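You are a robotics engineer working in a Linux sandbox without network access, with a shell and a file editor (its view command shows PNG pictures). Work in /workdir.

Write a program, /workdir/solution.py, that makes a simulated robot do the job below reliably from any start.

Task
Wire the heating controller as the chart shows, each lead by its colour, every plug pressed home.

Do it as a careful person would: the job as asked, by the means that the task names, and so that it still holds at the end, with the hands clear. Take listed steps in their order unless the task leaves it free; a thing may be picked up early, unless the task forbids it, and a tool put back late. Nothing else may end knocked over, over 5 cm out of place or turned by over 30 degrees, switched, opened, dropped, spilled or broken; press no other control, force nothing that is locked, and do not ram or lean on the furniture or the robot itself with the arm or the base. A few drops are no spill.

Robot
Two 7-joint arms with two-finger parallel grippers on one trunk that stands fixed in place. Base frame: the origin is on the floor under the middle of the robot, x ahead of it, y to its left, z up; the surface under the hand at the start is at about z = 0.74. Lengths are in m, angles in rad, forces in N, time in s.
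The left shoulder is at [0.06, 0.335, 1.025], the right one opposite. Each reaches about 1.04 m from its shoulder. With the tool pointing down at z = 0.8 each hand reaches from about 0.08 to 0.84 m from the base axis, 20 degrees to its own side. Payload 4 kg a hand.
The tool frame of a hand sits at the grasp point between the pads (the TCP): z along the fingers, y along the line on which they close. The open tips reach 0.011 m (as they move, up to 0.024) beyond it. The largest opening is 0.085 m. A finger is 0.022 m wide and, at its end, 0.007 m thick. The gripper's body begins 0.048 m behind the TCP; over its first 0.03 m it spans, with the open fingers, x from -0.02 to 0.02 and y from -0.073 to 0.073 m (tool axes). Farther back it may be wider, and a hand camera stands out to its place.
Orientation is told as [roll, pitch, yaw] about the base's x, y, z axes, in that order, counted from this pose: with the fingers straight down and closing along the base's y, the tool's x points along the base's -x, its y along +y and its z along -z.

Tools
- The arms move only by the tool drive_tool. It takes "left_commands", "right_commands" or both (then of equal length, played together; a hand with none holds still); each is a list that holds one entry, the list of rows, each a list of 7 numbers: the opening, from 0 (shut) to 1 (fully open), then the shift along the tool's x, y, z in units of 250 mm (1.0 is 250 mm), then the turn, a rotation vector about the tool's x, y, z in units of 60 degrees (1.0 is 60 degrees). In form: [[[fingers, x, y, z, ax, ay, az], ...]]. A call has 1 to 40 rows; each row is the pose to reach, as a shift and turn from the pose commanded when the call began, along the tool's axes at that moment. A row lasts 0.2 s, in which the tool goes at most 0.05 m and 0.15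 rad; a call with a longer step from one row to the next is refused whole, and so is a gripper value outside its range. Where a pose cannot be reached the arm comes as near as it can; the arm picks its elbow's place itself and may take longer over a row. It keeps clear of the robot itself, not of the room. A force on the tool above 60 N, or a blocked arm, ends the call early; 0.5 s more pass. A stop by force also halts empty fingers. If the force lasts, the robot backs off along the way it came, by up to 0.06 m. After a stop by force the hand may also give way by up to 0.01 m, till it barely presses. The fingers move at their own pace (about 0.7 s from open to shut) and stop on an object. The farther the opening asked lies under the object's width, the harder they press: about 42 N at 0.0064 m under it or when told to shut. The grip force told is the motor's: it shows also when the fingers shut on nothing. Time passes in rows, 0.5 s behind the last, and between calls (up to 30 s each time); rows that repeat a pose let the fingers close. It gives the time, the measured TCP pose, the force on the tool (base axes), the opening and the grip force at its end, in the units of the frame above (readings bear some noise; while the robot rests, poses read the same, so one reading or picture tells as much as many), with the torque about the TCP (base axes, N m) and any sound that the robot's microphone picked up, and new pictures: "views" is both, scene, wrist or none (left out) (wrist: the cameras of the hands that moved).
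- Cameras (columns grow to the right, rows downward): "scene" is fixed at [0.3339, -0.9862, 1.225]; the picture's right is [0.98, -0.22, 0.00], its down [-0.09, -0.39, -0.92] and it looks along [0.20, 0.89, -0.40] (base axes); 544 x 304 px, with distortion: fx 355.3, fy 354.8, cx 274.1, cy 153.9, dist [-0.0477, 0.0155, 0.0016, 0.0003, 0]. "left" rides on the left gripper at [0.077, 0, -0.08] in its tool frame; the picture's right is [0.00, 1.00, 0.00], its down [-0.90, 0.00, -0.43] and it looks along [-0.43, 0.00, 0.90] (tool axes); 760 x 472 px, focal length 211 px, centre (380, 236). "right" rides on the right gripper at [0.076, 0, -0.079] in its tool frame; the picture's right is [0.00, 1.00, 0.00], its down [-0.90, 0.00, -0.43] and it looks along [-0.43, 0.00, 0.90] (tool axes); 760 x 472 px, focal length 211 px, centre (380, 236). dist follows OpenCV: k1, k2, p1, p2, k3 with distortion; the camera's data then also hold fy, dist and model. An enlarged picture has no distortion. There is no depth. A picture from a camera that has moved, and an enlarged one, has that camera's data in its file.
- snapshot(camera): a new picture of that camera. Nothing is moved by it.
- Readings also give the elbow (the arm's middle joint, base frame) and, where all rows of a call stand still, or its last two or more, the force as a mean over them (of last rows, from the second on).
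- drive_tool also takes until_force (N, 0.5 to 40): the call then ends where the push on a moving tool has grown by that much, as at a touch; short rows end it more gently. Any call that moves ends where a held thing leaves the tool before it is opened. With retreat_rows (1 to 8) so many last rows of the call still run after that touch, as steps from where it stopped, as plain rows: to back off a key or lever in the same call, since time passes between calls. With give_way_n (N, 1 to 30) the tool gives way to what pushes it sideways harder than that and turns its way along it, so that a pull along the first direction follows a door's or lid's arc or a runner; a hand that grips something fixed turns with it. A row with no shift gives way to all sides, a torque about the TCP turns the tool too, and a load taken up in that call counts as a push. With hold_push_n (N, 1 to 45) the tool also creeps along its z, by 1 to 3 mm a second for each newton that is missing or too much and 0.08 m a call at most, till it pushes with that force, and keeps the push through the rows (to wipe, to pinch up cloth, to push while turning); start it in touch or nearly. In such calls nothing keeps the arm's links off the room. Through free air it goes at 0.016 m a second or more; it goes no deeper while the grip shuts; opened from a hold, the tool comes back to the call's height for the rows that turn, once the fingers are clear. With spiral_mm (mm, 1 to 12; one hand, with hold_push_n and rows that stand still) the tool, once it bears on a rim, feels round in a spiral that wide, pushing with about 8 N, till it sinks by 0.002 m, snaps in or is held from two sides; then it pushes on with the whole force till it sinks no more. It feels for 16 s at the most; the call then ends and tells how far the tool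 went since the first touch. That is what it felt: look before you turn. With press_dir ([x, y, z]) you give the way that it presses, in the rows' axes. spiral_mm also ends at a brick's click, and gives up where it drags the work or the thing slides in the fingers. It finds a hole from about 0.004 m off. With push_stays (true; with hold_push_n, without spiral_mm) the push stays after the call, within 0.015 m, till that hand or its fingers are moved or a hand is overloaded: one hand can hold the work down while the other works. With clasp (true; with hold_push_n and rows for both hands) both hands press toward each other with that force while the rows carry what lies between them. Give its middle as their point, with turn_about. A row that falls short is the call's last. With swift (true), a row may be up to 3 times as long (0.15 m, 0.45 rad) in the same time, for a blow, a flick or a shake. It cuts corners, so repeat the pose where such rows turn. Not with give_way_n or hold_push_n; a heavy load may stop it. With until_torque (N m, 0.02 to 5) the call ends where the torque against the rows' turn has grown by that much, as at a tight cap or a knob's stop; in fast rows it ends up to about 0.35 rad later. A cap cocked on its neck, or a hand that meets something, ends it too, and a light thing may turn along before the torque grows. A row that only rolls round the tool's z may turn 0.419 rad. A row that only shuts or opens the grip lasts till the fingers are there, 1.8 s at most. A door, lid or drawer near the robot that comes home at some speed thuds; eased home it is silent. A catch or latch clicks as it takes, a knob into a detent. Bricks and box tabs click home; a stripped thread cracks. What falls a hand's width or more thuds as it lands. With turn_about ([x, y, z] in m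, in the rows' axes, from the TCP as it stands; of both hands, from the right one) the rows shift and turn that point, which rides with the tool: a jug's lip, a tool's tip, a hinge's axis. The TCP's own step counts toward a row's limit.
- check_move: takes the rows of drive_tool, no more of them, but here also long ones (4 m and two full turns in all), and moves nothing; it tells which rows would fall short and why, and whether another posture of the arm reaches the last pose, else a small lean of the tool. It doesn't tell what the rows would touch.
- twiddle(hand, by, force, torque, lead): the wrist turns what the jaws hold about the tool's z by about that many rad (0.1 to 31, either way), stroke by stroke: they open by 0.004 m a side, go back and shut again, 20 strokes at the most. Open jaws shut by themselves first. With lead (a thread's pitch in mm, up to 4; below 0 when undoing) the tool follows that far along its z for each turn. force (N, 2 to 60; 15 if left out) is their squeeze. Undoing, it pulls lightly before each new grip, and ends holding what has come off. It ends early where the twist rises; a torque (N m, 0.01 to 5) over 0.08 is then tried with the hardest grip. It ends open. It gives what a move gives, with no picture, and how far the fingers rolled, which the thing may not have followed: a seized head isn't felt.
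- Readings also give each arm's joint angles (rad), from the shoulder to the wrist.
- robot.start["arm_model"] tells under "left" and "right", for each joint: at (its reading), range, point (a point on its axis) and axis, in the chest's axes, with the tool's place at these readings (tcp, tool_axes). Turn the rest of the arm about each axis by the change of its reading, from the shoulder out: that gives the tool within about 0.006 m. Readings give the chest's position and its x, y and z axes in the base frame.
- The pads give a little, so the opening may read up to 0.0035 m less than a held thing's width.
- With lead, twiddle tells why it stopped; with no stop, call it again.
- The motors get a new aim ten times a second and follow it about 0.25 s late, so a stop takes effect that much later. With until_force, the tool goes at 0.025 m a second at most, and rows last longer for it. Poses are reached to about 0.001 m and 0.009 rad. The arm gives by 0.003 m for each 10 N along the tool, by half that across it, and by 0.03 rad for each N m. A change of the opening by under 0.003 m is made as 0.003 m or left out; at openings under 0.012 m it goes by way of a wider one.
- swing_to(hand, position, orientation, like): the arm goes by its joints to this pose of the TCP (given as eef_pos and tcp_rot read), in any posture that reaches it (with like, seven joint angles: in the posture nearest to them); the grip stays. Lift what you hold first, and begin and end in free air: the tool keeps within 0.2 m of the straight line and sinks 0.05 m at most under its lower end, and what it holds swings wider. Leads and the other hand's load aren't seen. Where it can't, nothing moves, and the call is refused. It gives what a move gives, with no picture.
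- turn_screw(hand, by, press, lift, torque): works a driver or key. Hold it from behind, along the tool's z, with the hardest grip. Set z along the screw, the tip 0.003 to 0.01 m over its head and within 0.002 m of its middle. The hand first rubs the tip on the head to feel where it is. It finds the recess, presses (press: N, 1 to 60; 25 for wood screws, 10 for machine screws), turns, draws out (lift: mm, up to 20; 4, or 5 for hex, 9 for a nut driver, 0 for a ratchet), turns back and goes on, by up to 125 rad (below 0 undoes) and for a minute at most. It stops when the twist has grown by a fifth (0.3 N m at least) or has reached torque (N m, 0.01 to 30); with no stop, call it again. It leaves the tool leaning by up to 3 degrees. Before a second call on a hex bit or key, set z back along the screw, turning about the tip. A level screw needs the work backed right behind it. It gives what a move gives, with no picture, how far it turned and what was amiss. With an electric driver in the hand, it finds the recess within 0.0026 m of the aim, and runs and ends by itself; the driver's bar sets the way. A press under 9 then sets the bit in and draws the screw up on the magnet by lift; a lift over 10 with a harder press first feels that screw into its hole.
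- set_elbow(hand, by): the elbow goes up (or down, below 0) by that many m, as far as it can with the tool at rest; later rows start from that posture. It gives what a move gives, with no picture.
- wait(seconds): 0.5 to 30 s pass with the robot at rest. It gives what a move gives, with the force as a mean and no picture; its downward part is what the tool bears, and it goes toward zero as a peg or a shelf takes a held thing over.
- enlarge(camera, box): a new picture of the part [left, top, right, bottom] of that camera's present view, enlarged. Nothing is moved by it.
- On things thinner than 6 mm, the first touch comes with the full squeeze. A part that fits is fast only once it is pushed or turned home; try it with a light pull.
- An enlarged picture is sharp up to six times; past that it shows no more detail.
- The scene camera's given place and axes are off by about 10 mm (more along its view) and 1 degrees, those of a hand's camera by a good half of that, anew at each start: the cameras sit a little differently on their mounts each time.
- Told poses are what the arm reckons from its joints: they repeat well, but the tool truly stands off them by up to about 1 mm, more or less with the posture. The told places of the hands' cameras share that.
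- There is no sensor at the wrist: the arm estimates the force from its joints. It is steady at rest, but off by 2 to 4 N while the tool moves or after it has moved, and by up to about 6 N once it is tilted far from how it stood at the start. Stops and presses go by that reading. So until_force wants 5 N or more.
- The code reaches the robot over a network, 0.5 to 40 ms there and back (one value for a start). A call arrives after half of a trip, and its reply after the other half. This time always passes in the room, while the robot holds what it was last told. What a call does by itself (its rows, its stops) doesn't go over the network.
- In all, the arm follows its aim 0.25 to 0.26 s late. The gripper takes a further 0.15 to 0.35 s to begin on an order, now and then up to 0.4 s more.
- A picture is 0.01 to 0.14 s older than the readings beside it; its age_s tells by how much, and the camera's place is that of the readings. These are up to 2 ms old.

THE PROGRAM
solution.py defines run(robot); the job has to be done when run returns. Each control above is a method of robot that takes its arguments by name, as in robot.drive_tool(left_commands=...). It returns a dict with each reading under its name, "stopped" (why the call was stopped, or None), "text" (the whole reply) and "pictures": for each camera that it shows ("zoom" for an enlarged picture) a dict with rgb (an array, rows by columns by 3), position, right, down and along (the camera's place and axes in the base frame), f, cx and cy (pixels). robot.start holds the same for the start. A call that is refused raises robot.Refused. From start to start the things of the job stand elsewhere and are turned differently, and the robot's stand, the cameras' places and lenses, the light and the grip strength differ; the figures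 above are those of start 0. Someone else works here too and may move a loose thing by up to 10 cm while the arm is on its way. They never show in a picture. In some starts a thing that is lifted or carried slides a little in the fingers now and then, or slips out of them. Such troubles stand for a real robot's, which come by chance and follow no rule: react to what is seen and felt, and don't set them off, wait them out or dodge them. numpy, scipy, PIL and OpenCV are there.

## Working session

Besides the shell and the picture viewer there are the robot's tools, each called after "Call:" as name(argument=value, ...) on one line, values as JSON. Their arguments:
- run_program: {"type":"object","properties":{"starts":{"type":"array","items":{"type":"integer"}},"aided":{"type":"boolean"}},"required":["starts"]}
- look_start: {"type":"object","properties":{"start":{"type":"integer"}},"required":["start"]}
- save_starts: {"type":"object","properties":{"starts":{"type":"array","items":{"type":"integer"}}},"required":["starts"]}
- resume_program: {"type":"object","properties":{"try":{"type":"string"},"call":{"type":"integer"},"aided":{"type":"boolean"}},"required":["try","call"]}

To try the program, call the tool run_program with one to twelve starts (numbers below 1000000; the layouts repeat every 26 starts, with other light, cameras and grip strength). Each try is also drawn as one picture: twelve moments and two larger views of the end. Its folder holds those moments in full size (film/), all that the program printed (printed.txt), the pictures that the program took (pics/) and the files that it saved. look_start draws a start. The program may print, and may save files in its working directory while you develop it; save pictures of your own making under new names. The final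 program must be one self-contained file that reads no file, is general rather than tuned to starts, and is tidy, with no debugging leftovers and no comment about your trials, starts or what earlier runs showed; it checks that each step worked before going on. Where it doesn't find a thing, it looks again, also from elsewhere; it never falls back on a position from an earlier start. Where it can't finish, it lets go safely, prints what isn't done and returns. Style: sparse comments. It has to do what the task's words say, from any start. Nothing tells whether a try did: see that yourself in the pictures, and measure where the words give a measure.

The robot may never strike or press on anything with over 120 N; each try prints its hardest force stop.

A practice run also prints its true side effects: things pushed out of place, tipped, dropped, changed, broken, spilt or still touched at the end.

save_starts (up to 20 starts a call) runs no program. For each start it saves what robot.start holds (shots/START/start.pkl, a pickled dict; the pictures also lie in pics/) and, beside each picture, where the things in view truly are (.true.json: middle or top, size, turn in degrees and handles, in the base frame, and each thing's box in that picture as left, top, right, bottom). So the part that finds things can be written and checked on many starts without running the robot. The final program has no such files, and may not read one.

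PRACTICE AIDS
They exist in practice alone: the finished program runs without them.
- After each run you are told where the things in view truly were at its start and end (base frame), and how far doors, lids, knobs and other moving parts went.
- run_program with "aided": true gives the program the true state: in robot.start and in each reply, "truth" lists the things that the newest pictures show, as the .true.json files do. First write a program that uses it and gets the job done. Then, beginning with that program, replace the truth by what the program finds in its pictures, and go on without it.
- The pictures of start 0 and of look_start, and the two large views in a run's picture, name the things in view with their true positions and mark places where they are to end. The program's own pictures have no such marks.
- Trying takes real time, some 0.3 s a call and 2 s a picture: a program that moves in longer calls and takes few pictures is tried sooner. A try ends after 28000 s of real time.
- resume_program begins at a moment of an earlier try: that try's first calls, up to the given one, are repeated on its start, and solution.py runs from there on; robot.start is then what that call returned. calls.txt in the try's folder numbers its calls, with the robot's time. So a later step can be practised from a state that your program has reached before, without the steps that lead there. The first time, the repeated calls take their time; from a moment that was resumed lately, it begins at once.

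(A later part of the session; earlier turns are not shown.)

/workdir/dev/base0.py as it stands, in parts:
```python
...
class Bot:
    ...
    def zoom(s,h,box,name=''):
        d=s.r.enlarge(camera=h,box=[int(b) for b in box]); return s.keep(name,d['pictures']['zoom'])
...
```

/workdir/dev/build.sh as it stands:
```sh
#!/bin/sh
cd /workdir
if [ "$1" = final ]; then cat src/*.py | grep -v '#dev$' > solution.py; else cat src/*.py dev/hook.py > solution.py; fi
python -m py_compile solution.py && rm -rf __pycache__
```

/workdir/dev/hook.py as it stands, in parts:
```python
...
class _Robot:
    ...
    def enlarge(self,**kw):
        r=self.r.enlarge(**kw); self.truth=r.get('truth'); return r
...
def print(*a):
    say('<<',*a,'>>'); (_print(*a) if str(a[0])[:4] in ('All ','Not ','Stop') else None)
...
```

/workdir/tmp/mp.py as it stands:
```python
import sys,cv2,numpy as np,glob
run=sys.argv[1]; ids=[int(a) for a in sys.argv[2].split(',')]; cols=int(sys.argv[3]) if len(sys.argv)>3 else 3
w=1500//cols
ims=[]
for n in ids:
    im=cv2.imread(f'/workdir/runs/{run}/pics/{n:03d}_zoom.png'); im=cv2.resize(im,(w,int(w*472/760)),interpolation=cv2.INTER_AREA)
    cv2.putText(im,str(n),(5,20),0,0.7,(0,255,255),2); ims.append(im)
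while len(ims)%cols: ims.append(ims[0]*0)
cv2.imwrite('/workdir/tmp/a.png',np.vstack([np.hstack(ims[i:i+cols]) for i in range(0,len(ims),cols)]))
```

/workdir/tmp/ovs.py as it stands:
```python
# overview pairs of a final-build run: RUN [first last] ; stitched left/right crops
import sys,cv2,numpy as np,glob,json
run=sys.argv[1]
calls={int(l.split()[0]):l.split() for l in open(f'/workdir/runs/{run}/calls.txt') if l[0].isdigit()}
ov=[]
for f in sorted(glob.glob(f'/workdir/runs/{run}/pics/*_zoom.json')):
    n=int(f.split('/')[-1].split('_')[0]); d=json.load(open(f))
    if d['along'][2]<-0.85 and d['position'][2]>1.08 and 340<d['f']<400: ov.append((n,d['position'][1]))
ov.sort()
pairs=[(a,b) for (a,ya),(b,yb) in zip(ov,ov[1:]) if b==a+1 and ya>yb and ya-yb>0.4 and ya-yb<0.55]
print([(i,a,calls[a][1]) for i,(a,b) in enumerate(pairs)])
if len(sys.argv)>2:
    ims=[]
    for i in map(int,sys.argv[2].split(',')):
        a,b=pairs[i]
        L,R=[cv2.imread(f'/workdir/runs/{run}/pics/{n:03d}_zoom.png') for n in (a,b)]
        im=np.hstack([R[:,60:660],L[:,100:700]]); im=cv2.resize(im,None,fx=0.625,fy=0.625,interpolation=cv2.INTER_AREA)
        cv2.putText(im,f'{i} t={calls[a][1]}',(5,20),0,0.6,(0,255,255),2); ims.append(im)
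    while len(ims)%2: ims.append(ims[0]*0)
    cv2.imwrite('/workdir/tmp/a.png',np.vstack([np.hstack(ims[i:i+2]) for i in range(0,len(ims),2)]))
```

Call:
run_program(starts=[81000,81027,81054,81081,81108,81135,81162,81189,81216,81243,81270,81297])

```text
start 81000: the program ran to its end; ended at 538 s after 328 calls; force stops 0; side effects: none; picture: runs/039_start81000/film.png
truly, at the start (base frame, m): red lead middle [0.375, 0.123, 0.743]; red lead plug middle [0.512, 0.128, 0.747], turned -105.0 degrees; red lead plug middle [0.492, 0.051, 0.747], turned -105.0 degrees; blue lead middle [0.368, 0.285, 0.743]; blue lead plug middle [0.498, 0.329, 0.747], turned -88.0 degrees; blue lead plug middle [0.501, 0.249, 0.747], turned -88.0 degrees; yellow lead middle [0.461, -0.026, 0.743]; yellow lead plug middle [0.593, 0.011, 0.747], turned -91.0 degrees; yellow lead plug middle [0.592, -0.069, 0.747], turned -91.0 degrees; green lead middle [0.439, -0.297, 0.744]; green lead plug middle [0.575, -0.305, 0.747], turned -111.0 degrees; green lead plug middle [0.548, -0.381, 0.747], turned -110.0 degrees; white lead middle [0.494, -0.269, 0.743]; white lead plug middle [0.581, -0.16, 0.747], turned -60.0 degrees; white lead plug middle [0.624, -0.229, 0.747], turned -60.0 degrees; black lead middle [0.461, -0.422, 0.743]
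truly, at the end (base frame, m): red lead middle [0.556, 0.14, 0.755]; red lead plug middle [0.661, 0.295, 0.774], turned -90.0 degrees; red lead plug middle [0.661, -0.015, 0.774], turned -90.0 degrees; blue lead middle [0.547, 0.054, 0.757]; blue lead plug middle [0.661, 0.19, 0.774], turned -90.0 degrees; blue lead plug middle [0.66, -0.083, 0.775], turned -90.0 degrees; yellow lead middle [0.541, -0.034, 0.754]; yellow lead plug middle [0.661, 0.085, 0.774], turned -90.0 degrees; yellow lead plug middle [0.661, -0.151, 0.774], turned -90.0 degrees; green lead middle [0.541, -0.173, 0.755]; green lead plug middle [0.661, -0.049, 0.774], turned -90.0 degrees; green lead plug middle [0.661, -0.285, 0.774], turned -90.0 degrees; white lead middle [0.547, -0.251, 0.755]; white lead plug middle [0.661, -0.117, 0.774], turned -90.0 degrees; white lead plug middle [0.661, -0.39, 0.774], turned -90.0 degrees; black lead middle [0.555, -0.339, 0.756]
blue plug, port 3: its cord runs under another lead
All twelve plugs are home.

start 81027: the program ran to its end; ended at 600 s after 362 calls; force stops 0; side effects: none; picture: runs/039_start81027/film.png
truly, at the start (base frame, m): red lead middle [0.513, 0.126, 0.743]; red lead plug middle [0.647, 0.155, 0.747], turned -95.0 degrees; red lead plug middle [0.64, 0.076, 0.747], turned -95.0 degrees; blue lead middle [0.508, 0.28, 0.743]; blue lead plug middle [0.593, 0.387, 0.747], turned -55.0 degrees; blue lead plug middle [0.639, 0.322, 0.747], turned -55.0 degrees; yellow lead middle [0.495, 0.089, 0.744]; yellow lead plug middle [0.629, 0.12, 0.747], turned -94.0 degrees; yellow lead plug middle [0.623, 0.04, 0.747], turned -95.0 degrees; green lead middle [0.459, -0.253, 0.745]; green lead plug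 middle [0.566, -0.166, 0.747], turned -70.0 degrees; green lead plug middle [0.595, -0.241, 0.748], turned -66.0 degrees; white lead middle [0.508, -0.153, 0.743]; white lead plug middle [0.626, -0.078, 0.747], turned -74.0 degrees; white lead plug middle [0.642, -0.157, 0.747], turned -70.0 degrees; black lead middle [0.536, -0.35, 0.744]
truly, at the end (base frame, m): red lead middle [0.605, 0.24, 0.754]; red lead plug middle [0.711, 0.394, 0.774], turned -89.0 degrees; red lead plug middle [0.711, 0.085, 0.774], turned -90.0 degrees; blue lead middle [0.597, 0.154, 0.757]; blue lead plug middle [0.711, 0.29, 0.774], turned -90.0 degrees; blue lead plug middle [0.711, 0.017, 0.774], turned -90.0 degrees; yellow lead middle [0.591, 0.066, 0.753]; yellow lead plug middle [0.711, 0.185, 0.774], turned -90.0 degrees; yellow lead plug middle [0.711, -0.051, 0.774], turned -90.0 degrees; green lead middle [0.595, -0.068, 0.755]; green lead plug middle [0.711, 0.051, 0.774], turned -90.0 degrees; green lead plug middle [0.711, -0.184, 0.774], turned -92.0 degrees; white lead middle [0.597, -0.152, 0.755]; white lead plug middle [0.71, -0.017, 0.773], turned -90.0 degrees; white lead plug middle [0.711, -0.29, 0.774], turned -90.0 degrees; black lead middle [0.624, -0.231, 0.763]
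blue plug, port 3: its cord runs under another lead
white plug, port 4: the plug slipped out of the fingers
black plug, port 6: no hand can take the plug where it lies
white plug, room thermostat: the plug is under a cord
All twelve plugs are home.

start 81054: the program ran to its end; ended at 542 s after 318 calls; force stops 0; side effects: none; picture: runs/039_start81054/film.png
truly, at the start (base frame, m): red lead middle [0.538, 0.131, 0.743]; red lead plug middle [0.65, 0.198, 0.747], turned -69.0 degrees; red lead plug middle [0.68, 0.124, 0.747], turned -69.0 degrees; blue lead middle [0.541, 0.3, 0.743]; blue lead plug middle [0.644, 0.39, 0.747], turned -66.0 degrees; blue lead plug middle [0.677, 0.317, 0.747], turned -66.0 degrees; yellow lead middle [0.49, -0.017, 0.744]; yellow lead plug middle [0.58, 0.086, 0.747], turned -57.0 degrees; yellow lead plug middle [0.623, 0.019, 0.747], turned -58.0 degrees; green lead middle [0.461, -0.215, 0.743]; green lead plug middle [0.595, -0.244, 0.747], turned -119.0 degrees; green lead plug middle [0.556, -0.314, 0.747], turned -119.0 degrees; white lead middle [0.502, -0.069, 0.744]; white lead plug middle [0.639, -0.054, 0.748], turned -101.0 degrees; white lead plug middle [0.622, -0.133, 0.747], turned -99.0 degrees; black lead middle [0.51, -0.364, 0.743]
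truly, at the end (base frame, m): red lead middle [0.608, 0.198, 0.756]; red lead plug middle [0.711, 0.345, 0.774], turned -90.0 degrees; red lead plug middle [0.711, 0.035, 0.774], turned -90.0 degrees; blue lead middle [0.597, 0.105, 0.755]; blue lead plug middle [0.711, 0.24, 0.774], turned -90.0 degrees; blue lead plug middle [0.711, -0.033, 0.774], turned -91.0 degrees; yellow lead middle [0.605, -0.018, 0.755]; yellow lead plug middle [0.711, 0.134, 0.774], turned -89.0 degrees; yellow lead plug middle [0.711, -0.101, 0.774], turned -89.0 degrees; green lead middle [0.592, -0.118, 0.757]; green lead plug middle [0.711, 0.001, 0.774], turned -90.0 degrees; green lead plug middle [0.711, -0.235, 0.774], turned -90.0 degrees; white lead middle [0.602, -0.197, 0.756]; white lead plug middle [0.711, -0.067, 0.774], turned -90.0 degrees; white lead plug middle [0.711, -0.34, 0.774], turned -91.0 degrees; black lead middle [0.605, -0.29, 0.757]
green plug, port 2: its cord runs under another lead
red plug, heating pump: its cord runs under another lead
All twelve plugs are home.

start 81081: the program ran to its end; ended at 680 s after 403 calls; force stops 0; side effects: none; picture: runs/039_start81081/film.png
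truly, at the start (base frame, m): red lead middle [0.33, 0.14, 0.743]; red lead plug middle [0.456, 0.193, 0.747], turned -84.0 degrees; red lead plug middle [0.464, 0.114, 0.747], turned -84.0 degrees; blue lead middle [0.407, 0.266, 0.743]; blue lead plug middle [0.509, 0.357, 0.747], turned -65.0 degrees; blue lead plug middle [0.543, 0.285, 0.747], turned -65.0 degrees; yellow lead middle [0.434, 0.074, 0.743]; yellow lead plug middle [0.557, 0.147, 0.747], turned -106.0 degrees; yellow lead plug middle [0.535, 0.071, 0.747], turned -106.0 degrees; green lead middle [0.287, -0.121, 0.741]; green lead plug middle [0.423, -0.136, 0.747], turned -113.0 degrees; green lead plug middle [0.392, -0.209, 0.748], turned -113.0 degrees; white lead middle [0.402, -0.174, 0.743]; white lead plug middle [0.511, -0.092, 0.747], turned -70.0 degrees; white lead plug middle [0.539, -0.167, 0.747], turned -70.0 degrees; black lead middle [0.356, -0.433, 0.743]
truly, at the end (base frame, m): red lead middle [0.506, 0.18, 0.761]; red lead plug middle [0.611, 0.345, 0.774], turned -89.0 degrees; red lead plug middle [0.611, 0.035, 0.774], turned -90.0 degrees; blue lead middle [0.498, 0.094, 0.761]; blue lead plug middle [0.611, 0.24, 0.774], turned -90.0 degrees; blue lead plug middle [0.611, -0.033, 0.774], turned -90.0 degrees; yellow lead middle [0.504, 0.045, 0.762]; yellow lead plug middle [0.611, 0.135, 0.774], turned -90.0 degrees; yellow lead plug middle [0.611, -0.101, 0.774], turned -90.0 degrees; green lead middle [0.491, -0.116, 0.755]; green lead plug middle [0.611, 0.001, 0.774], turned -90.0 degrees; green lead plug middle [0.611, -0.235, 0.774], turned -90.0 degrees; white lead middle [0.497, -0.202, 0.754]; white lead plug middle [0.611, -0.067, 0.774], turned -90.0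 degrees; white lead plug middle [0.611, -0.34, 0.774], turned -91.0 degrees; black lead middle [0.505, -0.29, 0.757]
yellow plug, port 5: the plug is under a cord
yellow plug, port 5: the plug is under a cord
yellow plug, port 5: its cord runs under another lead
red plug, heating pump: its cord runs under another lead
All twelve plugs are home.

start 81108: the program ran to its end; ended at 519 s after 305 calls; force stops 0; side effects: none; picture: runs/039_start81108/film.png
truly, at the start (base frame, m): red lead middle [0.499, 0.143, 0.743]; red lead plug middle [0.633, 0.172, 0.747], turned -95.0 degrees; red lead plug middle [0.627, 0.092, 0.747], turned -95.0 degrees; blue lead middle [0.38, 0.3, 0.743]; blue lead plug middle [0.516, 0.316, 0.747], turned -100.0 degrees; blue lead plug middle [0.502, 0.237, 0.747], turned -100.0 degrees; yellow lead middle [0.404, 0.0, 0.743]; yellow lead plug middle [0.541, 0.005, 0.747], turned -105.0 degrees; yellow lead plug middle [0.521, -0.072, 0.747], turned -105.0 degrees; green lead middle [0.391, -0.337, 0.743]; green lead plug middle [0.522, -0.298, 0.747], turned -90.0 degrees; green lead plug middle [0.522, -0.378, 0.747], turned -90.0 degrees; white lead middle [0.48, -0.141, 0.743]; white lead plug middle [0.601, -0.062, 0.747], turned -87.0 degrees; white lead plug middle [0.606, -0.142, 0.747], turned -87.0 degrees; black lead middle [0.448, -0.494, 0.743]
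truly, at the end (base frame, m): red lead middle [0.556, 0.139, 0.755]; red lead plug middle [0.661, 0.295, 0.774], turned -90.0 degrees; red lead plug middle [0.661, -0.015, 0.774], turned -90.0 degrees; blue lead middle [0.547, 0.054, 0.757]; blue lead plug middle [0.661, 0.19, 0.774], turned -90.0 degrees; blue lead plug middle [0.661, -0.083, 0.774], turned -90.0 degrees; yellow lead middle [0.541, -0.033, 0.755]; yellow lead plug middle [0.661, 0.085, 0.774], turned -90.0 degrees; yellow lead plug middle [0.661, -0.151, 0.774], turned -90.0 degrees; green lead middle [0.543, -0.163, 0.756]; green lead plug middle [0.661, -0.049, 0.774], turned -90.0 degrees; green lead plug middle [0.661, -0.285, 0.774], turned -90.0 degrees; white lead middle [0.549, -0.265, 0.755]; white lead plug middle [0.661, -0.117, 0.774], turned -90.0 degrees; white lead plug middle [0.661, -0.39, 0.774], turned -90.0 degrees; black lead middle [0.555, -0.339, 0.757]
green plug, port 2: its cord runs under another lead
All twelve plugs are home.

start 81135: the program ran to its end; ended at 541 s after 320 calls; force stops 0; side effects: none; picture: runs/039_start81135/film.png
truly, at the start (base frame, m): red lead middle [0.423, 0.215, 0.743]; red lead plug middle [0.539, 0.288, 0.747], turned -75.0 degrees; red lead plug middle [0.56, 0.21, 0.747], turned -75.0 degrees; blue lead middle [0.51, 0.486, 0.743]; blue lead plug middle [0.647, 0.481, 0.747], turned -109.0 degrees; blue lead plug middle [0.621, 0.406, 0.747], turned -109.0 degrees; yellow lead middle [0.533, 0.195, 0.743]; yellow lead plug middle [0.661, 0.243, 0.747], turned -86.0 degrees; yellow lead plug middle [0.666, 0.164, 0.747], turned -86.0 degrees; green lead middle [0.548, -0.237, 0.743]; green lead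 plug middle [0.632, -0.129, 0.747], turned -61.0 degrees; green lead plug middle [0.671, -0.199, 0.747], turned -61.0 degrees; white lead middle [0.471, 0.053, 0.743]; white lead plug middle [0.606, 0.031, 0.747], turned -116.0 degrees; white lead plug middle [0.571, -0.041, 0.747], turned -116.0 degrees; black lead middle [0.467, -0.271, 0.743]
truly, at the end (base frame, m): red lead middle [0.606, 0.289, 0.754]; red lead plug middle [0.711, 0.445, 0.774], turned -90.0 degrees; red lead plug middle [0.711, 0.135, 0.774], turned -90.0 degrees; blue lead middle [0.632, 0.205, 0.767]; blue lead plug middle [0.711, 0.34, 0.774], turned -89.0 degrees; blue lead plug middle [0.711, 0.067, 0.774], turned -90.0 degrees; yellow lead middle [0.591, 0.113, 0.755]; yellow lead plug middle [0.711, 0.235, 0.774], turned -90.0 degrees; yellow lead plug middle [0.711, -0.001, 0.774], turned -90.0 degrees; green lead middle [0.594, -0.027, 0.755]; green lead plug middle [0.711, 0.101, 0.774], turned -90.0 degrees; green lead plug middle [0.711, -0.135, 0.774], turned -91.0 degrees; white lead middle [0.598, -0.1, 0.756]; white lead plug middle [0.711, 0.033, 0.774], turned -90.0 degrees; white lead plug middle [0.711, -0.24, 0.774], turned -90.0 degrees; black lead middle [0.605, -0.191, 0.756]
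red plug, heating pump: its cord runs under another lead
white plug, room thermostat: its cord runs under another lead
All twelve plugs are home.

start 81162: the program ran to its end; ended at 701 s after 415 calls; force stops 0; side effects: none; picture: runs/039_start81162/film.png
truly, at the start (base frame, m): red lead middle [0.369, 0.166, 0.743]; red lead plug middle [0.503, 0.195, 0.747], turned -95.0 degrees; red lead plug middle [0.497, 0.116, 0.747], turned -95.0 degrees; blue lead middle [0.364, 0.309, 0.743]; blue lead plug middle [0.501, 0.31, 0.747], turned -106.0 degrees; blue lead plug middle [0.478, 0.234, 0.747], turned -106.0 degrees; yellow lead middle [0.413, -0.053, 0.743]; yellow lead plug middle [0.547, -0.022, 0.747], turned -94.0 degrees; yellow lead plug middle [0.542, -0.101, 0.747], turned -94.0 degrees; green lead middle [0.427, -0.266, 0.744]; green lead plug middle [0.565, -0.258, 0.747], turned -99.0 degrees; green lead plug middle [0.543, -0.336, 0.747], turned -101.0 degrees; white lead middle [0.422, -0.251, 0.743]; white lead plug middle [0.545, -0.22, 0.747], turned -94.0 degrees; white lead plug middle [0.56, -0.299, 0.747], turned -99.0 degrees; black lead middle [0.36, -0.372, 0.743]
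truly, at the end (base frame, m): red lead middle [0.505, 0.141, 0.757]; red lead plug middle [0.611, 0.295, 0.774], turned -90.0 degrees; red lead plug middle [0.611, -0.015, 0.774], turned -90.0 degrees; blue lead middle [0.495, 0.058, 0.756]; blue lead plug middle [0.61, 0.189, 0.774], turned -87.0 degrees; blue lead plug middle [0.61, -0.082, 0.774], turned -94.0 degrees; yellow lead middle [0.491, -0.035, 0.754]; yellow lead plug middle [0.611, 0.085, 0.774], turned -90.0 degrees; yellow lead plug middle [0.611, -0.151, 0.774], turned -90.0 degrees; green lead middle [0.491, -0.169, 0.755]; green lead plug middle [0.611, -0.049, 0.774], turned -90.0 degrees; green lead plug middle [0.611, -0.285, 0.774], turned -90.0 degrees; white lead middle [0.497, -0.249, 0.756]; white lead plug middle [0.611, -0.117, 0.774], turned -90.0 degrees; white lead plug middle [0.611, -0.39, 0.774], turned -90.0 degrees; black lead middle [0.505, -0.341, 0.756]
red plug, heating pump: the plug is under a cord
white plug, room thermostat: its cord runs under another lead
blue plug, port 3: the plug is under a cord
white plug, room thermostat: its cord runs under another lead
red plug, port 1: its cord runs under another lead
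red plug, port 1: the plug is under a cord
All twelve plugs are home.

start 81189: the program ran to its end; ended at 653 s after 399 calls; force stops 1, the hardest at 77 N; side effects: none; picture: runs/039_start81189/film.png
truly, at the start (base frame, m): red lead middle [0.394, 0.204, 0.743]; red lead plug middle [0.505, 0.283, 0.747], turned -72.0 degrees; red lead plug middle [0.531, 0.207, 0.747], turned -75.0 degrees; blue lead middle [0.473, 0.437, 0.743]; blue lead plug middle [0.61, 0.44, 0.747], turned -106.0 degrees; blue lead plug middle [0.588, 0.363, 0.747], turned -106.0 degrees; yellow lead middle [0.501, 0.205, 0.744]; yellow lead plug middle [0.633, 0.243, 0.747], turned -91.0 degrees; yellow lead plug middle [0.632, 0.163, 0.747], turned -91.0 degrees; green lead middle [0.458, -0.178, 0.743]; green lead plug middle [0.584, -0.124, 0.747], turned -84.0 degrees; green lead plug middle [0.593, -0.203, 0.747], turned -84.0 degrees; white lead middle [0.477, 0.099, 0.743]; white lead plug middle [0.616, 0.114, 0.747], turned -101.0 degrees; white lead plug middle [0.596, 0.036, 0.747], turned -104.0 degrees; black lead middle [0.332, -0.346, 0.741]
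truly, at the end (base frame, m): red lead middle [0.556, 0.289, 0.755]; red lead plug middle [0.661, 0.445, 0.774], turned -90.0 degrees; red lead plug middle [0.661, 0.135, 0.774], turned -91.0 degrees; blue lead middle [0.547, 0.205, 0.756]; blue lead plug middle [0.661, 0.34, 0.774], turned -90.0 degrees; blue lead plug middle [0.661, 0.067, 0.774], turned -91.0 degrees; yellow lead middle [0.541, 0.118, 0.756]; yellow lead plug middle [0.661, 0.235, 0.774], turned -90.0 degrees; yellow lead plug middle [0.661, -0.001, 0.774], turned -90.0 degrees; green lead middle [0.543, -0.01, 0.756]; green lead plug middle [0.661, 0.101, 0.774], turned -90.0 degrees; green lead plug middle [0.661, -0.135, 0.774], turned -90.0 degrees; white lead middle [0.547, -0.102, 0.755]; white lead plug middle [0.661, 0.033, 0.774], turned -89.0 degrees; white lead plug middle [0.661, -0.24, 0.774], turned -90.0 degrees; black lead middle [0.555, -0.19, 0.757]
green plug, port 2: its cord runs under another lead
red plug, port 1: the fingers missed the plug
red plug, heating pump: the plug is under a cord
green plug, port 2: its cord runs under another lead
yellow plug, tank sensor: no hand can take the plug where it lies
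All twelve plugs are home.

start 81216: the program ran to its end; ended at 526 s after 309 calls; force stops 0; side effects: none; picture: runs/039_start81216/film.png
truly, at the start (base frame, m): red lead middle [0.41, 0.072, 0.743]; red lead plug middle [0.54, 0.116, 0.747], turned -89.0 degrees; red lead plug middle [0.542, 0.036, 0.747], turned -89.0 degrees; blue lead middle [0.346, 0.288, 0.743]; blue lead plug middle [0.483, 0.275, 0.747], turned -112.0 degrees; blue lead plug middle [0.452, 0.201, 0.747], turned -112.0 degrees; yellow lead middle [0.376, -0.177, 0.744]; yellow lead plug middle [0.511, -0.148, 0.747], turned -95.0 degrees; yellow lead plug middle [0.504, -0.228, 0.747], turned -95.0 degrees; green lead middle [0.413, -0.392, 0.743]; green lead plug middle [0.534, -0.32, 0.747], turned -74.0 degrees; green lead plug middle [0.547, -0.399, 0.747], turned -78.0 degrees; white lead middle [0.449, -0.213, 0.743]; white lead plug middle [0.581, -0.177, 0.747], turned -91.0 degrees; white lead plug middle [0.58, -0.257, 0.747], turned -91.0 degrees; black lead middle [0.351, -0.516, 0.743]
truly, at the end (base frame, m): red lead middle [0.506, 0.091, 0.754]; red lead plug middle [0.611, 0.245, 0.774], turned -90.0 degrees; red lead plug middle [0.611, -0.065, 0.774], turned -90.0 degrees; blue lead middle [0.497, 0.004, 0.757]; blue lead plug middle [0.611, 0.14, 0.774], turned -90.0 degrees; blue lead plug middle [0.611, -0.133, 0.774], turned -90.0 degrees; yellow lead middle [0.491, -0.084, 0.754]; yellow lead plug middle [0.611, 0.035, 0.774], turned -90.0 degrees; yellow lead plug middle [0.61, -0.201, 0.774], turned -89.0 degrees; green lead middle [0.491, -0.221, 0.755]; green lead plug middle [0.611, -0.099, 0.774], turned -90.0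 degrees; green lead plug middle [0.611, -0.335, 0.774], turned -90.0 degrees; white lead middle [0.498, -0.3, 0.754]; white lead plug middle [0.611, -0.167, 0.774], turned -90.0 degrees; white lead plug middle [0.611, -0.44, 0.774], turned -90.0 degrees; black lead middle [0.505, -0.39, 0.756]
red plug, port 1: the plug sits too askew in the fingers
All twelve plugs are home.

start 81243: the program ran to its end; ended at 653 s after 420 calls; force stops 0; side effects: none; picture: runs/039_start81243/film.png
truly, at the start (base frame, m): red lead middle [0.443, 0.08, 0.743]; red lead plug middle [0.537, 0.18, 0.747], turned -61.0 degrees; red lead plug middle [0.576, 0.11, 0.748], turned -61.0 degrees; blue lead middle [0.515, 0.264, 0.743]; blue lead plug middle [0.653, 0.258, 0.747], turned -109.0 degrees; blue lead plug middle [0.626, 0.182, 0.747], turned -109.0 degrees; yellow lead middle [0.511, 0.044, 0.744]; yellow lead plug middle [0.647, 0.067, 0.747], turned -98.0 degrees; yellow lead plug middle [0.636, -0.012, 0.747], turned -98.0 degrees; green lead middle [0.443, -0.206, 0.744]; green lead plug middle [0.563, -0.131, 0.747], turned -74.0 degrees; green lead plug middle [0.576, -0.21, 0.747], turned -72.0 degrees; white lead middle [0.516, -0.13, 0.743]; white lead plug middle [0.67, -0.122, 0.747], turned -104.0 degrees; white lead plug middle [0.615, -0.192, 0.747], turned -88.0 degrees; black lead middle [0.41, -0.325, 0.743]
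truly, at the end (base frame, m): red lead middle [0.606, 0.188, 0.757]; red lead plug middle [0.711, 0.345, 0.774], turned -90.0 degrees; red lead plug middle [0.711, 0.035, 0.774], turned -90.0 degrees; blue lead middle [0.597, 0.104, 0.757]; blue lead plug middle [0.711, 0.24, 0.774], turned -90.0 degrees; blue lead plug middle [0.711, -0.033, 0.774], turned -91.0 degrees; yellow lead middle [0.592, 0.024, 0.754]; yellow lead plug middle [0.711, 0.135, 0.774], turned -90.0 degrees; yellow lead plug middle [0.711, -0.101, 0.774], turned -90.0 degrees; green lead middle [0.591, -0.122, 0.755]; green lead plug middle [0.711, 0.001, 0.774], turned -90.0 degrees; green lead plug middle [0.711, -0.235, 0.774], turned -90.0 degrees; white lead middle [0.597, -0.203, 0.755]; white lead plug middle [0.711, -0.067, 0.774], turned -90.0 degrees; white lead plug middle [0.711, -0.34, 0.774], turned -91.0 degrees; black lead middle [0.605, -0.29, 0.756]
red plug, port 1: its cord runs under another lead
red plug, port 1: its cord runs under another lead
red plug, port 1: its cord runs under another lead
All twelve plugs are home.

start 81270: the program ran to its end; ended at 558 s after 323 calls; force stops 0; side effects: none; picture: runs/039_start81270/film.png
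truly, at the start (base frame, m): red lead middle [0.421, 0.074, 0.743]; red lead plug middle [0.539, 0.143, 0.747], turned -77.0 degrees; red lead plug middle [0.558, 0.065, 0.747], turned -77.0 degrees; blue lead middle [0.509, 0.244, 0.743]; blue lead plug middle [0.614, 0.332, 0.747], turned -67.0 degrees; blue lead plug middle [0.645, 0.258, 0.747], turned -67.0 degrees; yellow lead middle [0.442, -0.151, 0.744]; yellow lead plug middle [0.57, -0.104, 0.747], turned -84.0 degrees; yellow lead plug middle [0.577, -0.182, 0.747], turned -88.0 degrees; green lead middle [0.442, -0.276, 0.744]; green lead plug middle [0.579, -0.267, 0.747], turned -103.0 degrees; green lead plug middle [0.561, -0.345, 0.748], turned -102.0 degrees; white lead middle [0.541, -0.109, 0.743]; white lead plug middle [0.654, -0.038, 0.747], turned -75.0 degrees; white lead plug middle [0.678, -0.103, 0.747], turned -72.0 degrees; black lead middle [0.502, -0.372, 0.743]
truly, at the end (base frame, m): red lead middle [0.606, 0.138, 0.754]; red lead plug middle [0.711, 0.295, 0.774], turned -90.0 degrees; red lead plug middle [0.711, -0.015, 0.774], turned -90.0 degrees; blue lead middle [0.597, 0.055, 0.756]; blue lead plug middle [0.711, 0.19, 0.774], turned -90.0 degrees; blue lead plug middle [0.711, -0.083, 0.774], turned -90.0 degrees; yellow lead middle [0.618, -0.079, 0.759]; yellow lead plug middle [0.71, 0.084, 0.775], turned -87.0 degrees; yellow lead plug middle [0.711, -0.151, 0.774], turned -90.0 degrees; green lead middle [0.591, -0.168, 0.756]; green lead plug middle [0.711, -0.049, 0.774], turned -90.0 degrees; green lead plug middle [0.711, -0.285, 0.774], turned -90.0 degrees; white lead middle [0.623, -0.212, 0.761]; white lead plug middle [0.711, -0.117, 0.774], turned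 -91.0 degrees; white lead plug middle [0.711, -0.39, 0.774], turned -92.0 degrees; black lead middle [0.605, -0.34, 0.757]
green plug, port 2: its cord runs under another lead
black plug, port 6: the plug is under a cord
All twelve plugs are home.

start 81297: the program ran to its end; ended at 567 s after 332 calls; force stops 0; side effects: none; picture: runs/039_start81297/film.png
truly, at the start (base frame, m): red lead middle [0.502, 0.202, 0.743]; red lead plug middle [0.639, 0.194, 0.747], turned -110.0 degrees; red lead plug middle [0.611, 0.119, 0.747], turned -109.0 degrees; blue lead middle [0.452, 0.242, 0.744]; blue lead plug middle [0.58, 0.27, 0.747], turned -94.0 degrees; blue lead plug middle [0.586, 0.192, 0.747], turned -100.0 degrees; yellow lead middle [0.497, -0.019, 0.743]; yellow lead plug middle [0.622, 0.038, 0.747], turned -83.0 degrees; yellow lead plug middle [0.632, -0.042, 0.747], turned -83.0 degrees; green lead middle [0.527, -0.343, 0.743]; green lead plug middle [0.641, -0.267, 0.747], turned -72.0 degrees; green lead plug middle [0.665, -0.344, 0.747], turned -72.0 degrees; white lead middle [0.529, -0.149, 0.743]; white lead plug middle [0.65, -0.084, 0.747], turned -78.0 degrees; white lead plug middle [0.666, -0.162, 0.747], turned -78.0 degrees; black lead middle [0.509, -0.454, 0.743]
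truly, at the end (base frame, m): red lead middle [0.605, 0.14, 0.757]; red lead plug middle [0.711, 0.295, 0.774], turned -90.0 degrees; red lead plug middle [0.711, -0.015, 0.774], turned -90.0 degrees; blue lead middle [0.597, 0.057, 0.755]; blue lead plug middle [0.711, 0.19, 0.774], turned -90.0 degrees; blue lead plug middle [0.71, -0.083, 0.773], turned -90.0 degrees; yellow lead middle [0.591, -0.033, 0.754]; yellow lead plug middle [0.711, 0.085, 0.774], turned -90.0 degrees; yellow lead plug middle [0.711, -0.151, 0.774], turned -90.0 degrees; green lead middle [0.592, -0.17, 0.756]; green lead plug middle [0.711, -0.049, 0.774], turned -90.0 degrees; green lead plug middle [0.71, -0.285, 0.774], turned -90.0 degrees; white lead middle [0.597, -0.254, 0.754]; white lead plug middle [0.711, -0.117, 0.774], turned -90.0 degrees; white lead plug middle [0.711, -0.39, 0.774], turned -90.0 degrees; black lead middle [0.605, -0.34, 0.755]
green plug, port 2: its cord runs under another lead
green plug, study valve: its cord runs under another lead
green plug, port 2: its cord runs under another lead
All twelve plugs are home.
```

```bash
cd /workdir; cmp solution.py tmp/solution_039.py && echo same; cat runs/039_start81189/printed.txt; grep -v "drive_tool$\|enlarge$\|check_move$" runs/039_start81189/calls.txt; python tmp/ovs.py 039_start81189; awk '$4!="check_move"{printf "%s:%s%s ", $1,$2,($4=="enlarge"?"e":"")}' runs/039_start81189/calls.txt | fold -w 240 | sed -n 4,12p
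```

```text
same
green plug, port 2: its cord runs under another lead
red plug, port 1: the fingers missed the plug
red plug, heating pump: the plug is under a cord
green plug, port 2: its cord runs under another lead
yellow plug, tank sensor: no hand can take the plug where it lies
All twelve plugs are home.
3 14.1 s swing_to
5 27.1 s swing_to
[(0, 28, '48.3'), (1, 54, '104.6'), (2, 81, '146.8'), (3, 106, '189.0'), (4, 131, '231.1'), (5, 147, '259.5'), (6, 160, '277.0'), (7, 184, '324.9'), (8, 206, '355.0'), (9, 229, '396.1'), (10, 250, '429.7'), (11, 265, '457.0'), (12, 287, '489.4'), (13, 302, '520.3'), (14, 325, '564.0'), (15, 347, '604.4'), (16, 370, '624.7')]
e 92:162.3 93:165.1 94:166.6 95:168.1 96:176.7 97:178.1 98:178.1e 100:181.1 101:182.8 102:184.3 103:185.4 104:186.8 105:188.1 106:189.0 107:191.6 108:191.6e 109:192.7e 111:196.8 112:196.8e 113:198.3 114:201.0 115:202.6 116:204.3 117:212.0 1
18:213.2 119:214.5 120:215.6 121:217.8 122:217.8e 123:219.0e 125:222.6 126:222.6e 127:225.0 128:227.5 129:228.9 130:229.8 131:231.1 132:232.2 133:234.8 134:234.8e 135:236.3e 137:240.2 138:240.2e 139:242.3 140:244.9 141:246.2 142:247.7 143:2
55.2 144:256.6 145:256.6e 147:259.5 148:261.3 149:262.8 150:263.9 151:265.2 152:266.6 153:267.5 154:269.6 155:269.6e 156:271.0e 158:274.6 159:274.6e 160:277.0 161:279.9 162:281.4 163:283.0 164:296.8 165:298.3 166:298.4e 168:301.4 169:303.1 
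170:304.7 171:305.8 172:306.9 173:308.3 174:309.2 175:311.7 176:311.7e 177:313.2e 179:317.4 180:317.4e 181:319.5 182:322.0 183:323.4 184:324.9 185:329.8 186:331.1 187:331.1e 189:333.8 190:335.6 191:337.1 192:338.2 193:339.6 194:340.9 195:34
1.8 196:344.3 197:344.4e 198:345.3e 200:348.8 201:348.9e 202:351.0 203:351.8 205:355.0 206:355.0e 207:356.5 208:359.0 209:360.4 210:362.1 211:366.6 212:367.7 213:369.1 214:370.2 215:372.7 216:372.8e 217:373.5e 219:378.4 220:378.5e 221:380.0
 222:382.7 223:384.1 224:385.8 225:390.3 226:391.5 227:392.8 228:393.9 229:396.1 230:396.1e 231:397.2e 233:401.0 234:401.1e 235:403.6 236:406.1 237:407.4 238:408.9 239:414.4 240:415.7 241:415.7e 243:419.0 244:420.7 245:422.2 246:423.6 247:4
24.9 248:426.2 249:427.2 250:429.7 251:429.7e 252:430.6e 254:436.8 255:436.8e 256:438.5 257:441.0 258:442.4 259:444.1 260:450.6 261:452.0 262:453.3 263:454.4 264:457.0 265:457.0e 266:457.6e 268:462.4 269:462.4e 270:464.6 271:467.1 272:468.5
 273:470.0 274:473.7 275:475.1 276:475.1e 278:478.4 279:480.1 280:481.7 281:482.8 282:484.1 283:485.4 284:486.4 285:488.9 286:488.9e 287:489.4e 289:494.0 290:494.0e 291:496.2 292:498.9 293:500.2 294:501.8 295:511.7 296:513.0 297:513.0e 299:
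515.9 300:517.6 301:519.2 302:520.3 303:521.6 304:522.9 305:523.9 306:526.4 307:526.4e 308:526.8e 310:531.3 311:531.3e 312:533.5 313:536.3 314:537.6 315:538.7 316:540.3 317:554.0 318:555.3 319:555.3e 321:558.3 322:560.0 323:561.5 324:562.6 
```

```bash
cd /workdir; ls runs/039_start81189/pics | grep png | sed -n '25,45p' | tr '\n' ' '; python - <<'EOF'
import glob,subprocess
ids=[int(f.split('/')[-1][:3]) for f in sorted(glob.glob('runs/039_start81189/pics/*_zoom.png'))]
ids=[i for i in ids if 131<=i<=155]; print(ids)
subprocess.run(['python','tmp/mp.py','039_start81189',','.join(map(str,ids)),'3'])
EOF
dev/build.sh final; cat >> solution.py <<'EOF'

def run(robot):
    print(robot.start['text'])
EOF
```

```text
082_zoom.png 086_zoom.png 095_zoom.png 106_zoom.png 107_zoom.png 111_zoom.png 120_zoom.png 131_zoom.png 132_zoom.png 136_zoom.png 147_zoom.png 148_zoom.png 151_zoom.png 160_zoom.png 161_zoom.png 165_zoom.png 173_zoom.png 184_zoom.png 185_zoom.png 188_zoom.png 196_zoom.png [131, 132, 136, 147, 148, 151]
```

View /workdir/tmp/a.png

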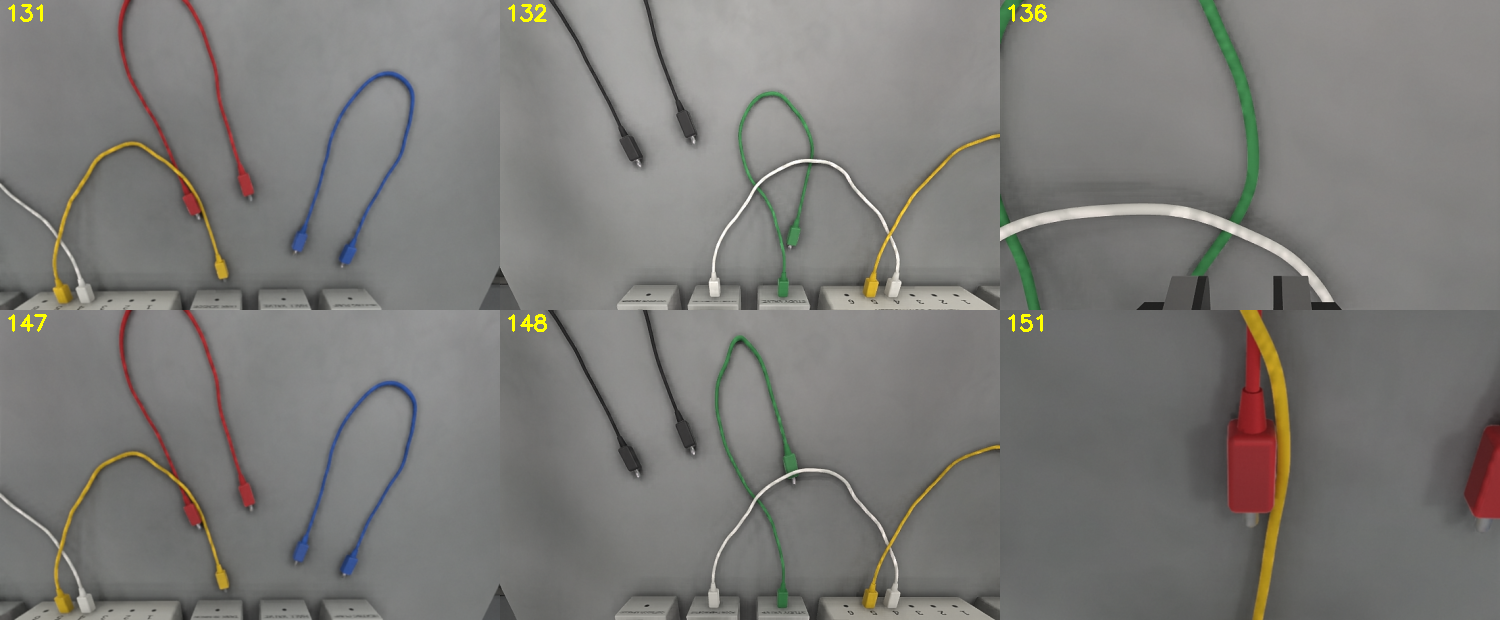

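Call:
resume_program(try="039_start81189", call=129)

```text
start 81189: the program ran to its end; ended at 229 s after 0 calls; force stops 1, the hardest at 77 N; side effects: heat red lead b is still touched; picture: runs/040_start81189/film.png
truly, at the start (base frame, m): red lead middle [0.394, 0.204, 0.743]; red lead plug middle [0.505, 0.283, 0.747], turned -72.0 degrees; red lead plug middle [0.531, 0.207, 0.747], turned -75.0 degrees; blue lead middle [0.473, 0.437, 0.743]; blue lead plug middle [0.61, 0.44, 0.747], turned -106.0 degrees; blue lead plug middle [0.588, 0.363, 0.747], turned -106.0 degrees; yellow lead middle [0.501, 0.205, 0.744]; yellow lead plug middle [0.633, 0.243, 0.747], turned -91.0 degrees; yellow lead plug middle [0.632, 0.163, 0.747], turned -91.0 degrees; green lead middle [0.458, -0.178, 0.743]; green lead plug middle [0.584, -0.124, 0.747], turned -84.0 degrees; green lead plug middle [0.593, -0.203, 0.747], turned -84.0 degrees; white lead middle [0.477, 0.099, 0.743]; white lead plug middle [0.616, 0.114, 0.747], turned -101.0 degrees; white lead plug middle [0.596, 0.036, 0.747], turned -104.0 degrees; black lead middle [0.332, -0.346, 0.741]
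truly, at the end (base frame, m): red lead middle [0.403, 0.204, 0.743]; red lead plug middle [0.505, 0.283, 0.747], turned -72.0 degrees; red lead plug middle [0.551, 0.206, 0.747], turned -73.0 degrees; blue lead middle [0.473, 0.437, 0.743]; blue lead plug middle [0.61, 0.44, 0.747], turned -106.0 degrees; blue lead plug middle [0.588, 0.363, 0.747], turned -106.0 degrees; yellow lead middle [0.529, 0.114, 0.751]; yellow lead plug middle [0.636, 0.247, 0.747], turned -73.0 degrees; yellow lead plug middle [0.661, -0.001, 0.774], turned -90.0 degrees; green lead middle [0.466, -0.178, 0.75]; green lead plug middle [0.477, -0.132, 0.747], turned -73.0 degrees; green lead plug middle [0.661, -0.135, 0.774], turned -90.0 degrees; white lead middle [0.546, -0.104, 0.761]; white lead plug middle [0.661, 0.033, 0.774], turned -89.0 degrees; white lead plug middle [0.661, -0.24, 0.774], turned -91.0 degrees; black lead middle [0.332, -0.346, 0.741]
time: 228.9
left_eef_pos: [0.5228, 0.2012, 0.7764]
left_tcp_rot: [0.004, -0.253, 0.375]
left_wrist_force: [2.2, 1.2, -0.8]
left_mean force: [1.65, 0.11, 5.79]
left_ft_torque: [-0.1, 0.18, 0.11]
left_width: 0.006
left_finger_force: 0.7
left_joint angles: [0.084, 0.745, -0.438, 1.929, -2.129, -0.56, -1.653]
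left_elbow: [0.3429, 0.312, 1.3358]
right_eef_pos: [0.4189, -0.5203, 1.0011]
right_tcp_rot: [0.002, 0.002, 0.002]
right_wrist_force: [-0.3, 2.1, 1.9]
right_mean force: [-0.22, 1.14, 0.51]
right_ft_torque: [-0.31, 0.0, -0.04]
right_width: 0.0849
right_finger_force: 0.2
right_joint angles: [-1.265, 0.545, -1.206, 1.655, -2.618, -1.314, -0.031]
right_elbow: [0.1149, -0.5362, 1.388]
left joints allow a turn about the tool's z of: [4.887, -2.094]
chest position: [-0.0001, -0.0001, 1.0249]
chest axes: [[1.0, 0.0, 0.0001], [0.0, 1.0, -0.0001], [-0.0001, 0.0001, 1.0]]
stops so far: 1, the hardest at 77 N
stopped in row 2 (left hand): the force on the tool passed its limit at 77 N (the readings are from after the stop); the commanded pose is now the measured one
```

```bash
cd /workdir; dev/build.sh final; cat >> solution.py <<'EOF'

def run(robot):
    print([l for l in robot.start['text'].split('\n') if l.startswith(('left_eef','left_wrist','left_width','stop'))])
    r=robot.enlarge(camera='left',box=[300,230,460,330])
EOF
```

```text
(no output)
```

Call:
resume_program(try="039_start81189", call=128)

```text
start 81189: the program ran to its end; ended at 228 s after 1 calls; force stops 0; side effects: heat yellow lead is still touched; picture: runs/041_start81189/film.png
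truly, at the start (base frame, m): red lead middle [0.394, 0.204, 0.743]; red lead plug middle [0.505, 0.283, 0.747], turned -72.0 degrees; red lead plug middle [0.531, 0.207, 0.747], turned -75.0 degrees; blue lead middle [0.473, 0.437, 0.743]; blue lead plug middle [0.61, 0.44, 0.747], turned -106.0 degrees; blue lead plug middle [0.588, 0.363, 0.747], turned -106.0 degrees; yellow lead middle [0.501, 0.205, 0.744]; yellow lead plug middle [0.633, 0.243, 0.747], turned -91.0 degrees; yellow lead plug middle [0.632, 0.163, 0.747], turned -91.0 degrees; green lead middle [0.458, -0.178, 0.743]; green lead plug middle [0.584, -0.124, 0.747], turned -84.0 degrees; green lead plug middle [0.593, -0.203, 0.747], turned -84.0 degrees; white lead middle [0.477, 0.099, 0.743]; white lead plug middle [0.616, 0.114, 0.747], turned -101.0 degrees; white lead plug middle [0.596, 0.036, 0.747], turned -104.0 degrees; black lead middle [0.332, -0.346, 0.741]
truly, at the end (base frame, m): red lead middle [0.394, 0.203, 0.743]; red lead plug middle [0.505, 0.283, 0.747], turned -72.0 degrees; red lead plug middle [0.531, 0.206, 0.747], turned -69.0 degrees; blue lead middle [0.473, 0.437, 0.743]; blue lead plug middle [0.61, 0.44, 0.747], turned -106.0 degrees; blue lead plug middle [0.588, 0.363, 0.747], turned -106.0 degrees; yellow lead middle [0.528, 0.117, 0.751]; yellow lead plug middle [0.633, 0.242, 0.747], turned -78.0 degrees; yellow lead plug middle [0.661, -0.001, 0.774], turned -90.0 degrees; green lead middle [0.466, -0.178, 0.75]; green lead plug middle [0.477, -0.132, 0.747], turned -72.0 degrees; green lead plug middle [0.661, -0.135, 0.774], turned -90.0 degrees; white lead middle [0.546, -0.104, 0.761]; white lead plug middle [0.661, 0.033, 0.774], turned -89.0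 degrees; white lead plug middle [0.661, -0.24, 0.774], turned -91.0 degrees; black lead middle [0.332, -0.346, 0.741]
['left_eef_pos: [0.5241, 0.2038, 0.7706]', 'left_wrist_force: [1.6, 0.7, 1.1]', 'left_width: 0.0212']
```

```bash
cd /workdir; cp tmp/solution_039.py solution.py; d=runs/$(ls runs | tail -1); ls $d/pics | tail -4; cp $(ls $d/pics/*zoom.png | tail -1) tmp/a.png
```

```text
156_zoom.json
156_zoom.png
```

View /workdir/tmp/a.png

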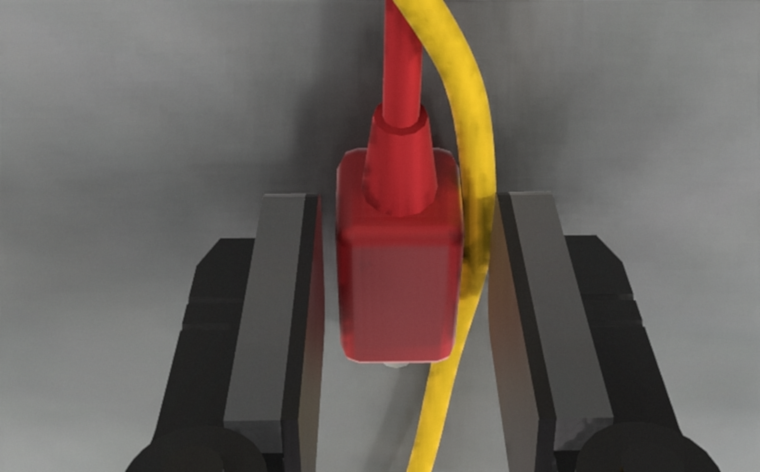

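```bash
cd /workdir; cat runs/0[23]*/detail.txt | grep -ao "a-\?[0-9]* c[0-9]* w[0-9.]*\|shut on the plug alone\|missed the plug" | awk '{if($1~/^a/)print $2; else print $0}' | sort | uniq -c; dev/build.sh final; cat >> solution.py <<'EOF'

def run(robot):
    show=lambda r: print([l for l in r['text'].split('\n') if l.startswith(('left_eef','left_wrist','left_width','left_finger','stop'))])
    r=robot.drive_tool(left_commands=[[[0.0165/0.085,0,0,0,0,0,0]]*2]); show(r)
    r=robot.enlarge(camera='left',box=[300,230,460,330])
EOF
```

```text
    583 c2
     87 c5
      1 shut on the plug alone
```

Call:
resume_program(try="039_start81189", call=128)

```text
start 81189: the program ran to its end; ended at 229 s after 2 calls; force stops 0; side effects: heat red lead b is still touched; heat yellow lead is still touched; picture: runs/042_start81189/film.png
truly, at the start (base frame, m): red lead middle [0.394, 0.204, 0.743]; red lead plug middle [0.505, 0.283, 0.747], turned -72.0 degrees; red lead plug middle [0.531, 0.207, 0.747], turned -75.0 degrees; blue lead middle [0.473, 0.437, 0.743]; blue lead plug middle [0.61, 0.44, 0.747], turned -106.0 degrees; blue lead plug middle [0.588, 0.363, 0.747], turned -106.0 degrees; yellow lead middle [0.501, 0.205, 0.744]; yellow lead plug middle [0.633, 0.243, 0.747], turned -91.0 degrees; yellow lead plug middle [0.632, 0.163, 0.747], turned -91.0 degrees; green lead middle [0.458, -0.178, 0.743]; green lead plug middle [0.584, -0.124, 0.747], turned -84.0 degrees; green lead plug middle [0.593, -0.203, 0.747], turned -84.0 degrees; white lead middle [0.477, 0.099, 0.743]; white lead plug middle [0.616, 0.114, 0.747], turned -101.0 degrees; white lead plug middle [0.596, 0.036, 0.747], turned -104.0 degrees; black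 lead middle [0.332, -0.346, 0.741]
truly, at the end (base frame, m): red lead middle [0.395, 0.202, 0.743]; red lead plug middle [0.505, 0.283, 0.747], turned -72.0 degrees; red lead plug middle [0.532, 0.205, 0.748], turned -68.0 degrees; blue lead middle [0.473, 0.437, 0.743]; blue lead plug middle [0.61, 0.44, 0.747], turned -106.0 degrees; blue lead plug middle [0.588, 0.363, 0.747], turned -106.0 degrees; yellow lead middle [0.528, 0.116, 0.751]; yellow lead plug middle [0.634, 0.243, 0.747], turned -79.0 degrees; yellow lead plug middle [0.661, -0.001, 0.774], turned -90.0 degrees; green lead middle [0.466, -0.178, 0.75]; green lead plug middle [0.478, -0.132, 0.747], turned -73.0 degrees; green lead plug middle [0.661, -0.135, 0.774], turned -90.0 degrees; white lead middle [0.546, -0.104, 0.761]; white lead plug middle [0.661, 0.033, 0.774], turned -89.0 degrees; white lead plug middle [0.661, -0.24, 0.774], turned -91.0 degrees; black lead middle [0.332, -0.346, 0.741]
['left_eef_pos: [0.5248, 0.2038, 0.7715]', 'left_wrist_force: [2.5, 1.3, 0.2]', 'left_width: 0.0173', 'left_finger_force: 3.3']
```

```bash
cd /workdir; cp tmp/solution_039.py solution.py; d=runs/$(ls runs | tail -1); python -c "
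import cv2,glob,sys
im=cv2.imread(sorted(glob.glob('$d/pics/*zoom.png'))[-1]); cv2.imwrite('tmp/a.png',cv2.resize(im,None,fx=.6,fy=.6))"; grep -n "def pick" -A26 src/60_job.py
```

```text
221:    def pick(self, hand, tilt, plug, ahead, table):
222-        """Takes the plug by its sides and lifts it. Returns its pose in the hand."""
223-        rig = self.rig
224-        strangers = table.strangers(plug)
225-        clearance = 0.0048 if any_within(strangers, (ahead - 0.017, ahead + 0.017), (0.006, 0.024)) else 0.0015
226-        grasp = pinch_at(plug.pose.point([ahead, 0, 0]), plug.pose.yaw, tilt, clearance)
227-        short = self.lower(hand, grasp)
228-        if short + clearance > 0.0085:
229-            raise Blocked("the fingers met something beside the plug")
230-        rig.grip(hand, 0)
231-        held = level_hold(tilt, clearance + rig.pose(hand).p[2] - grasp.p[2], ahead)
232-        NOTE.update(held=(held.p, held.R)); say("a%.0f c%.0f w%.1f" % (1000 * ahead, 1000 * clearance, 1000 * rig.width(hand)))  #dev
233-        if rig.width(hand) < 0.0132:
234-            raise Trouble("the fingers missed the plug")
235-        if rig.width(hand) > 0.0165:
236-            raise Blocked("the fingers did not shut on the plug alone")
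237-        if any_within(strangers, (0.013, 0.028), (0, 0.004)):
238-            rig.move(hand, rig.aim[hand].shifted(-0.025 * plug.pose.R[:, 0] + 0.002 * UP), step=0.01)
239-        self.carry(hand, rig.aim[hand].shifted((self.CARRY_Z - LYING_Z) * UP))
240-        return held
241-
242-    def carry(self, hand, *path, step=0.02, **options):
243-        stop = self.rig.move(hand, *path, step=step, dwell=1, **options)
244-        if np.linalg.norm(self.rig.force(hand)) > 8: say("F", self.rig.force(hand).round())  #dev
245-        if self.rig.width(hand) < 0.012:
246-            raise Moved("the plug slipped out of the fingers")
247-        if stop:
```

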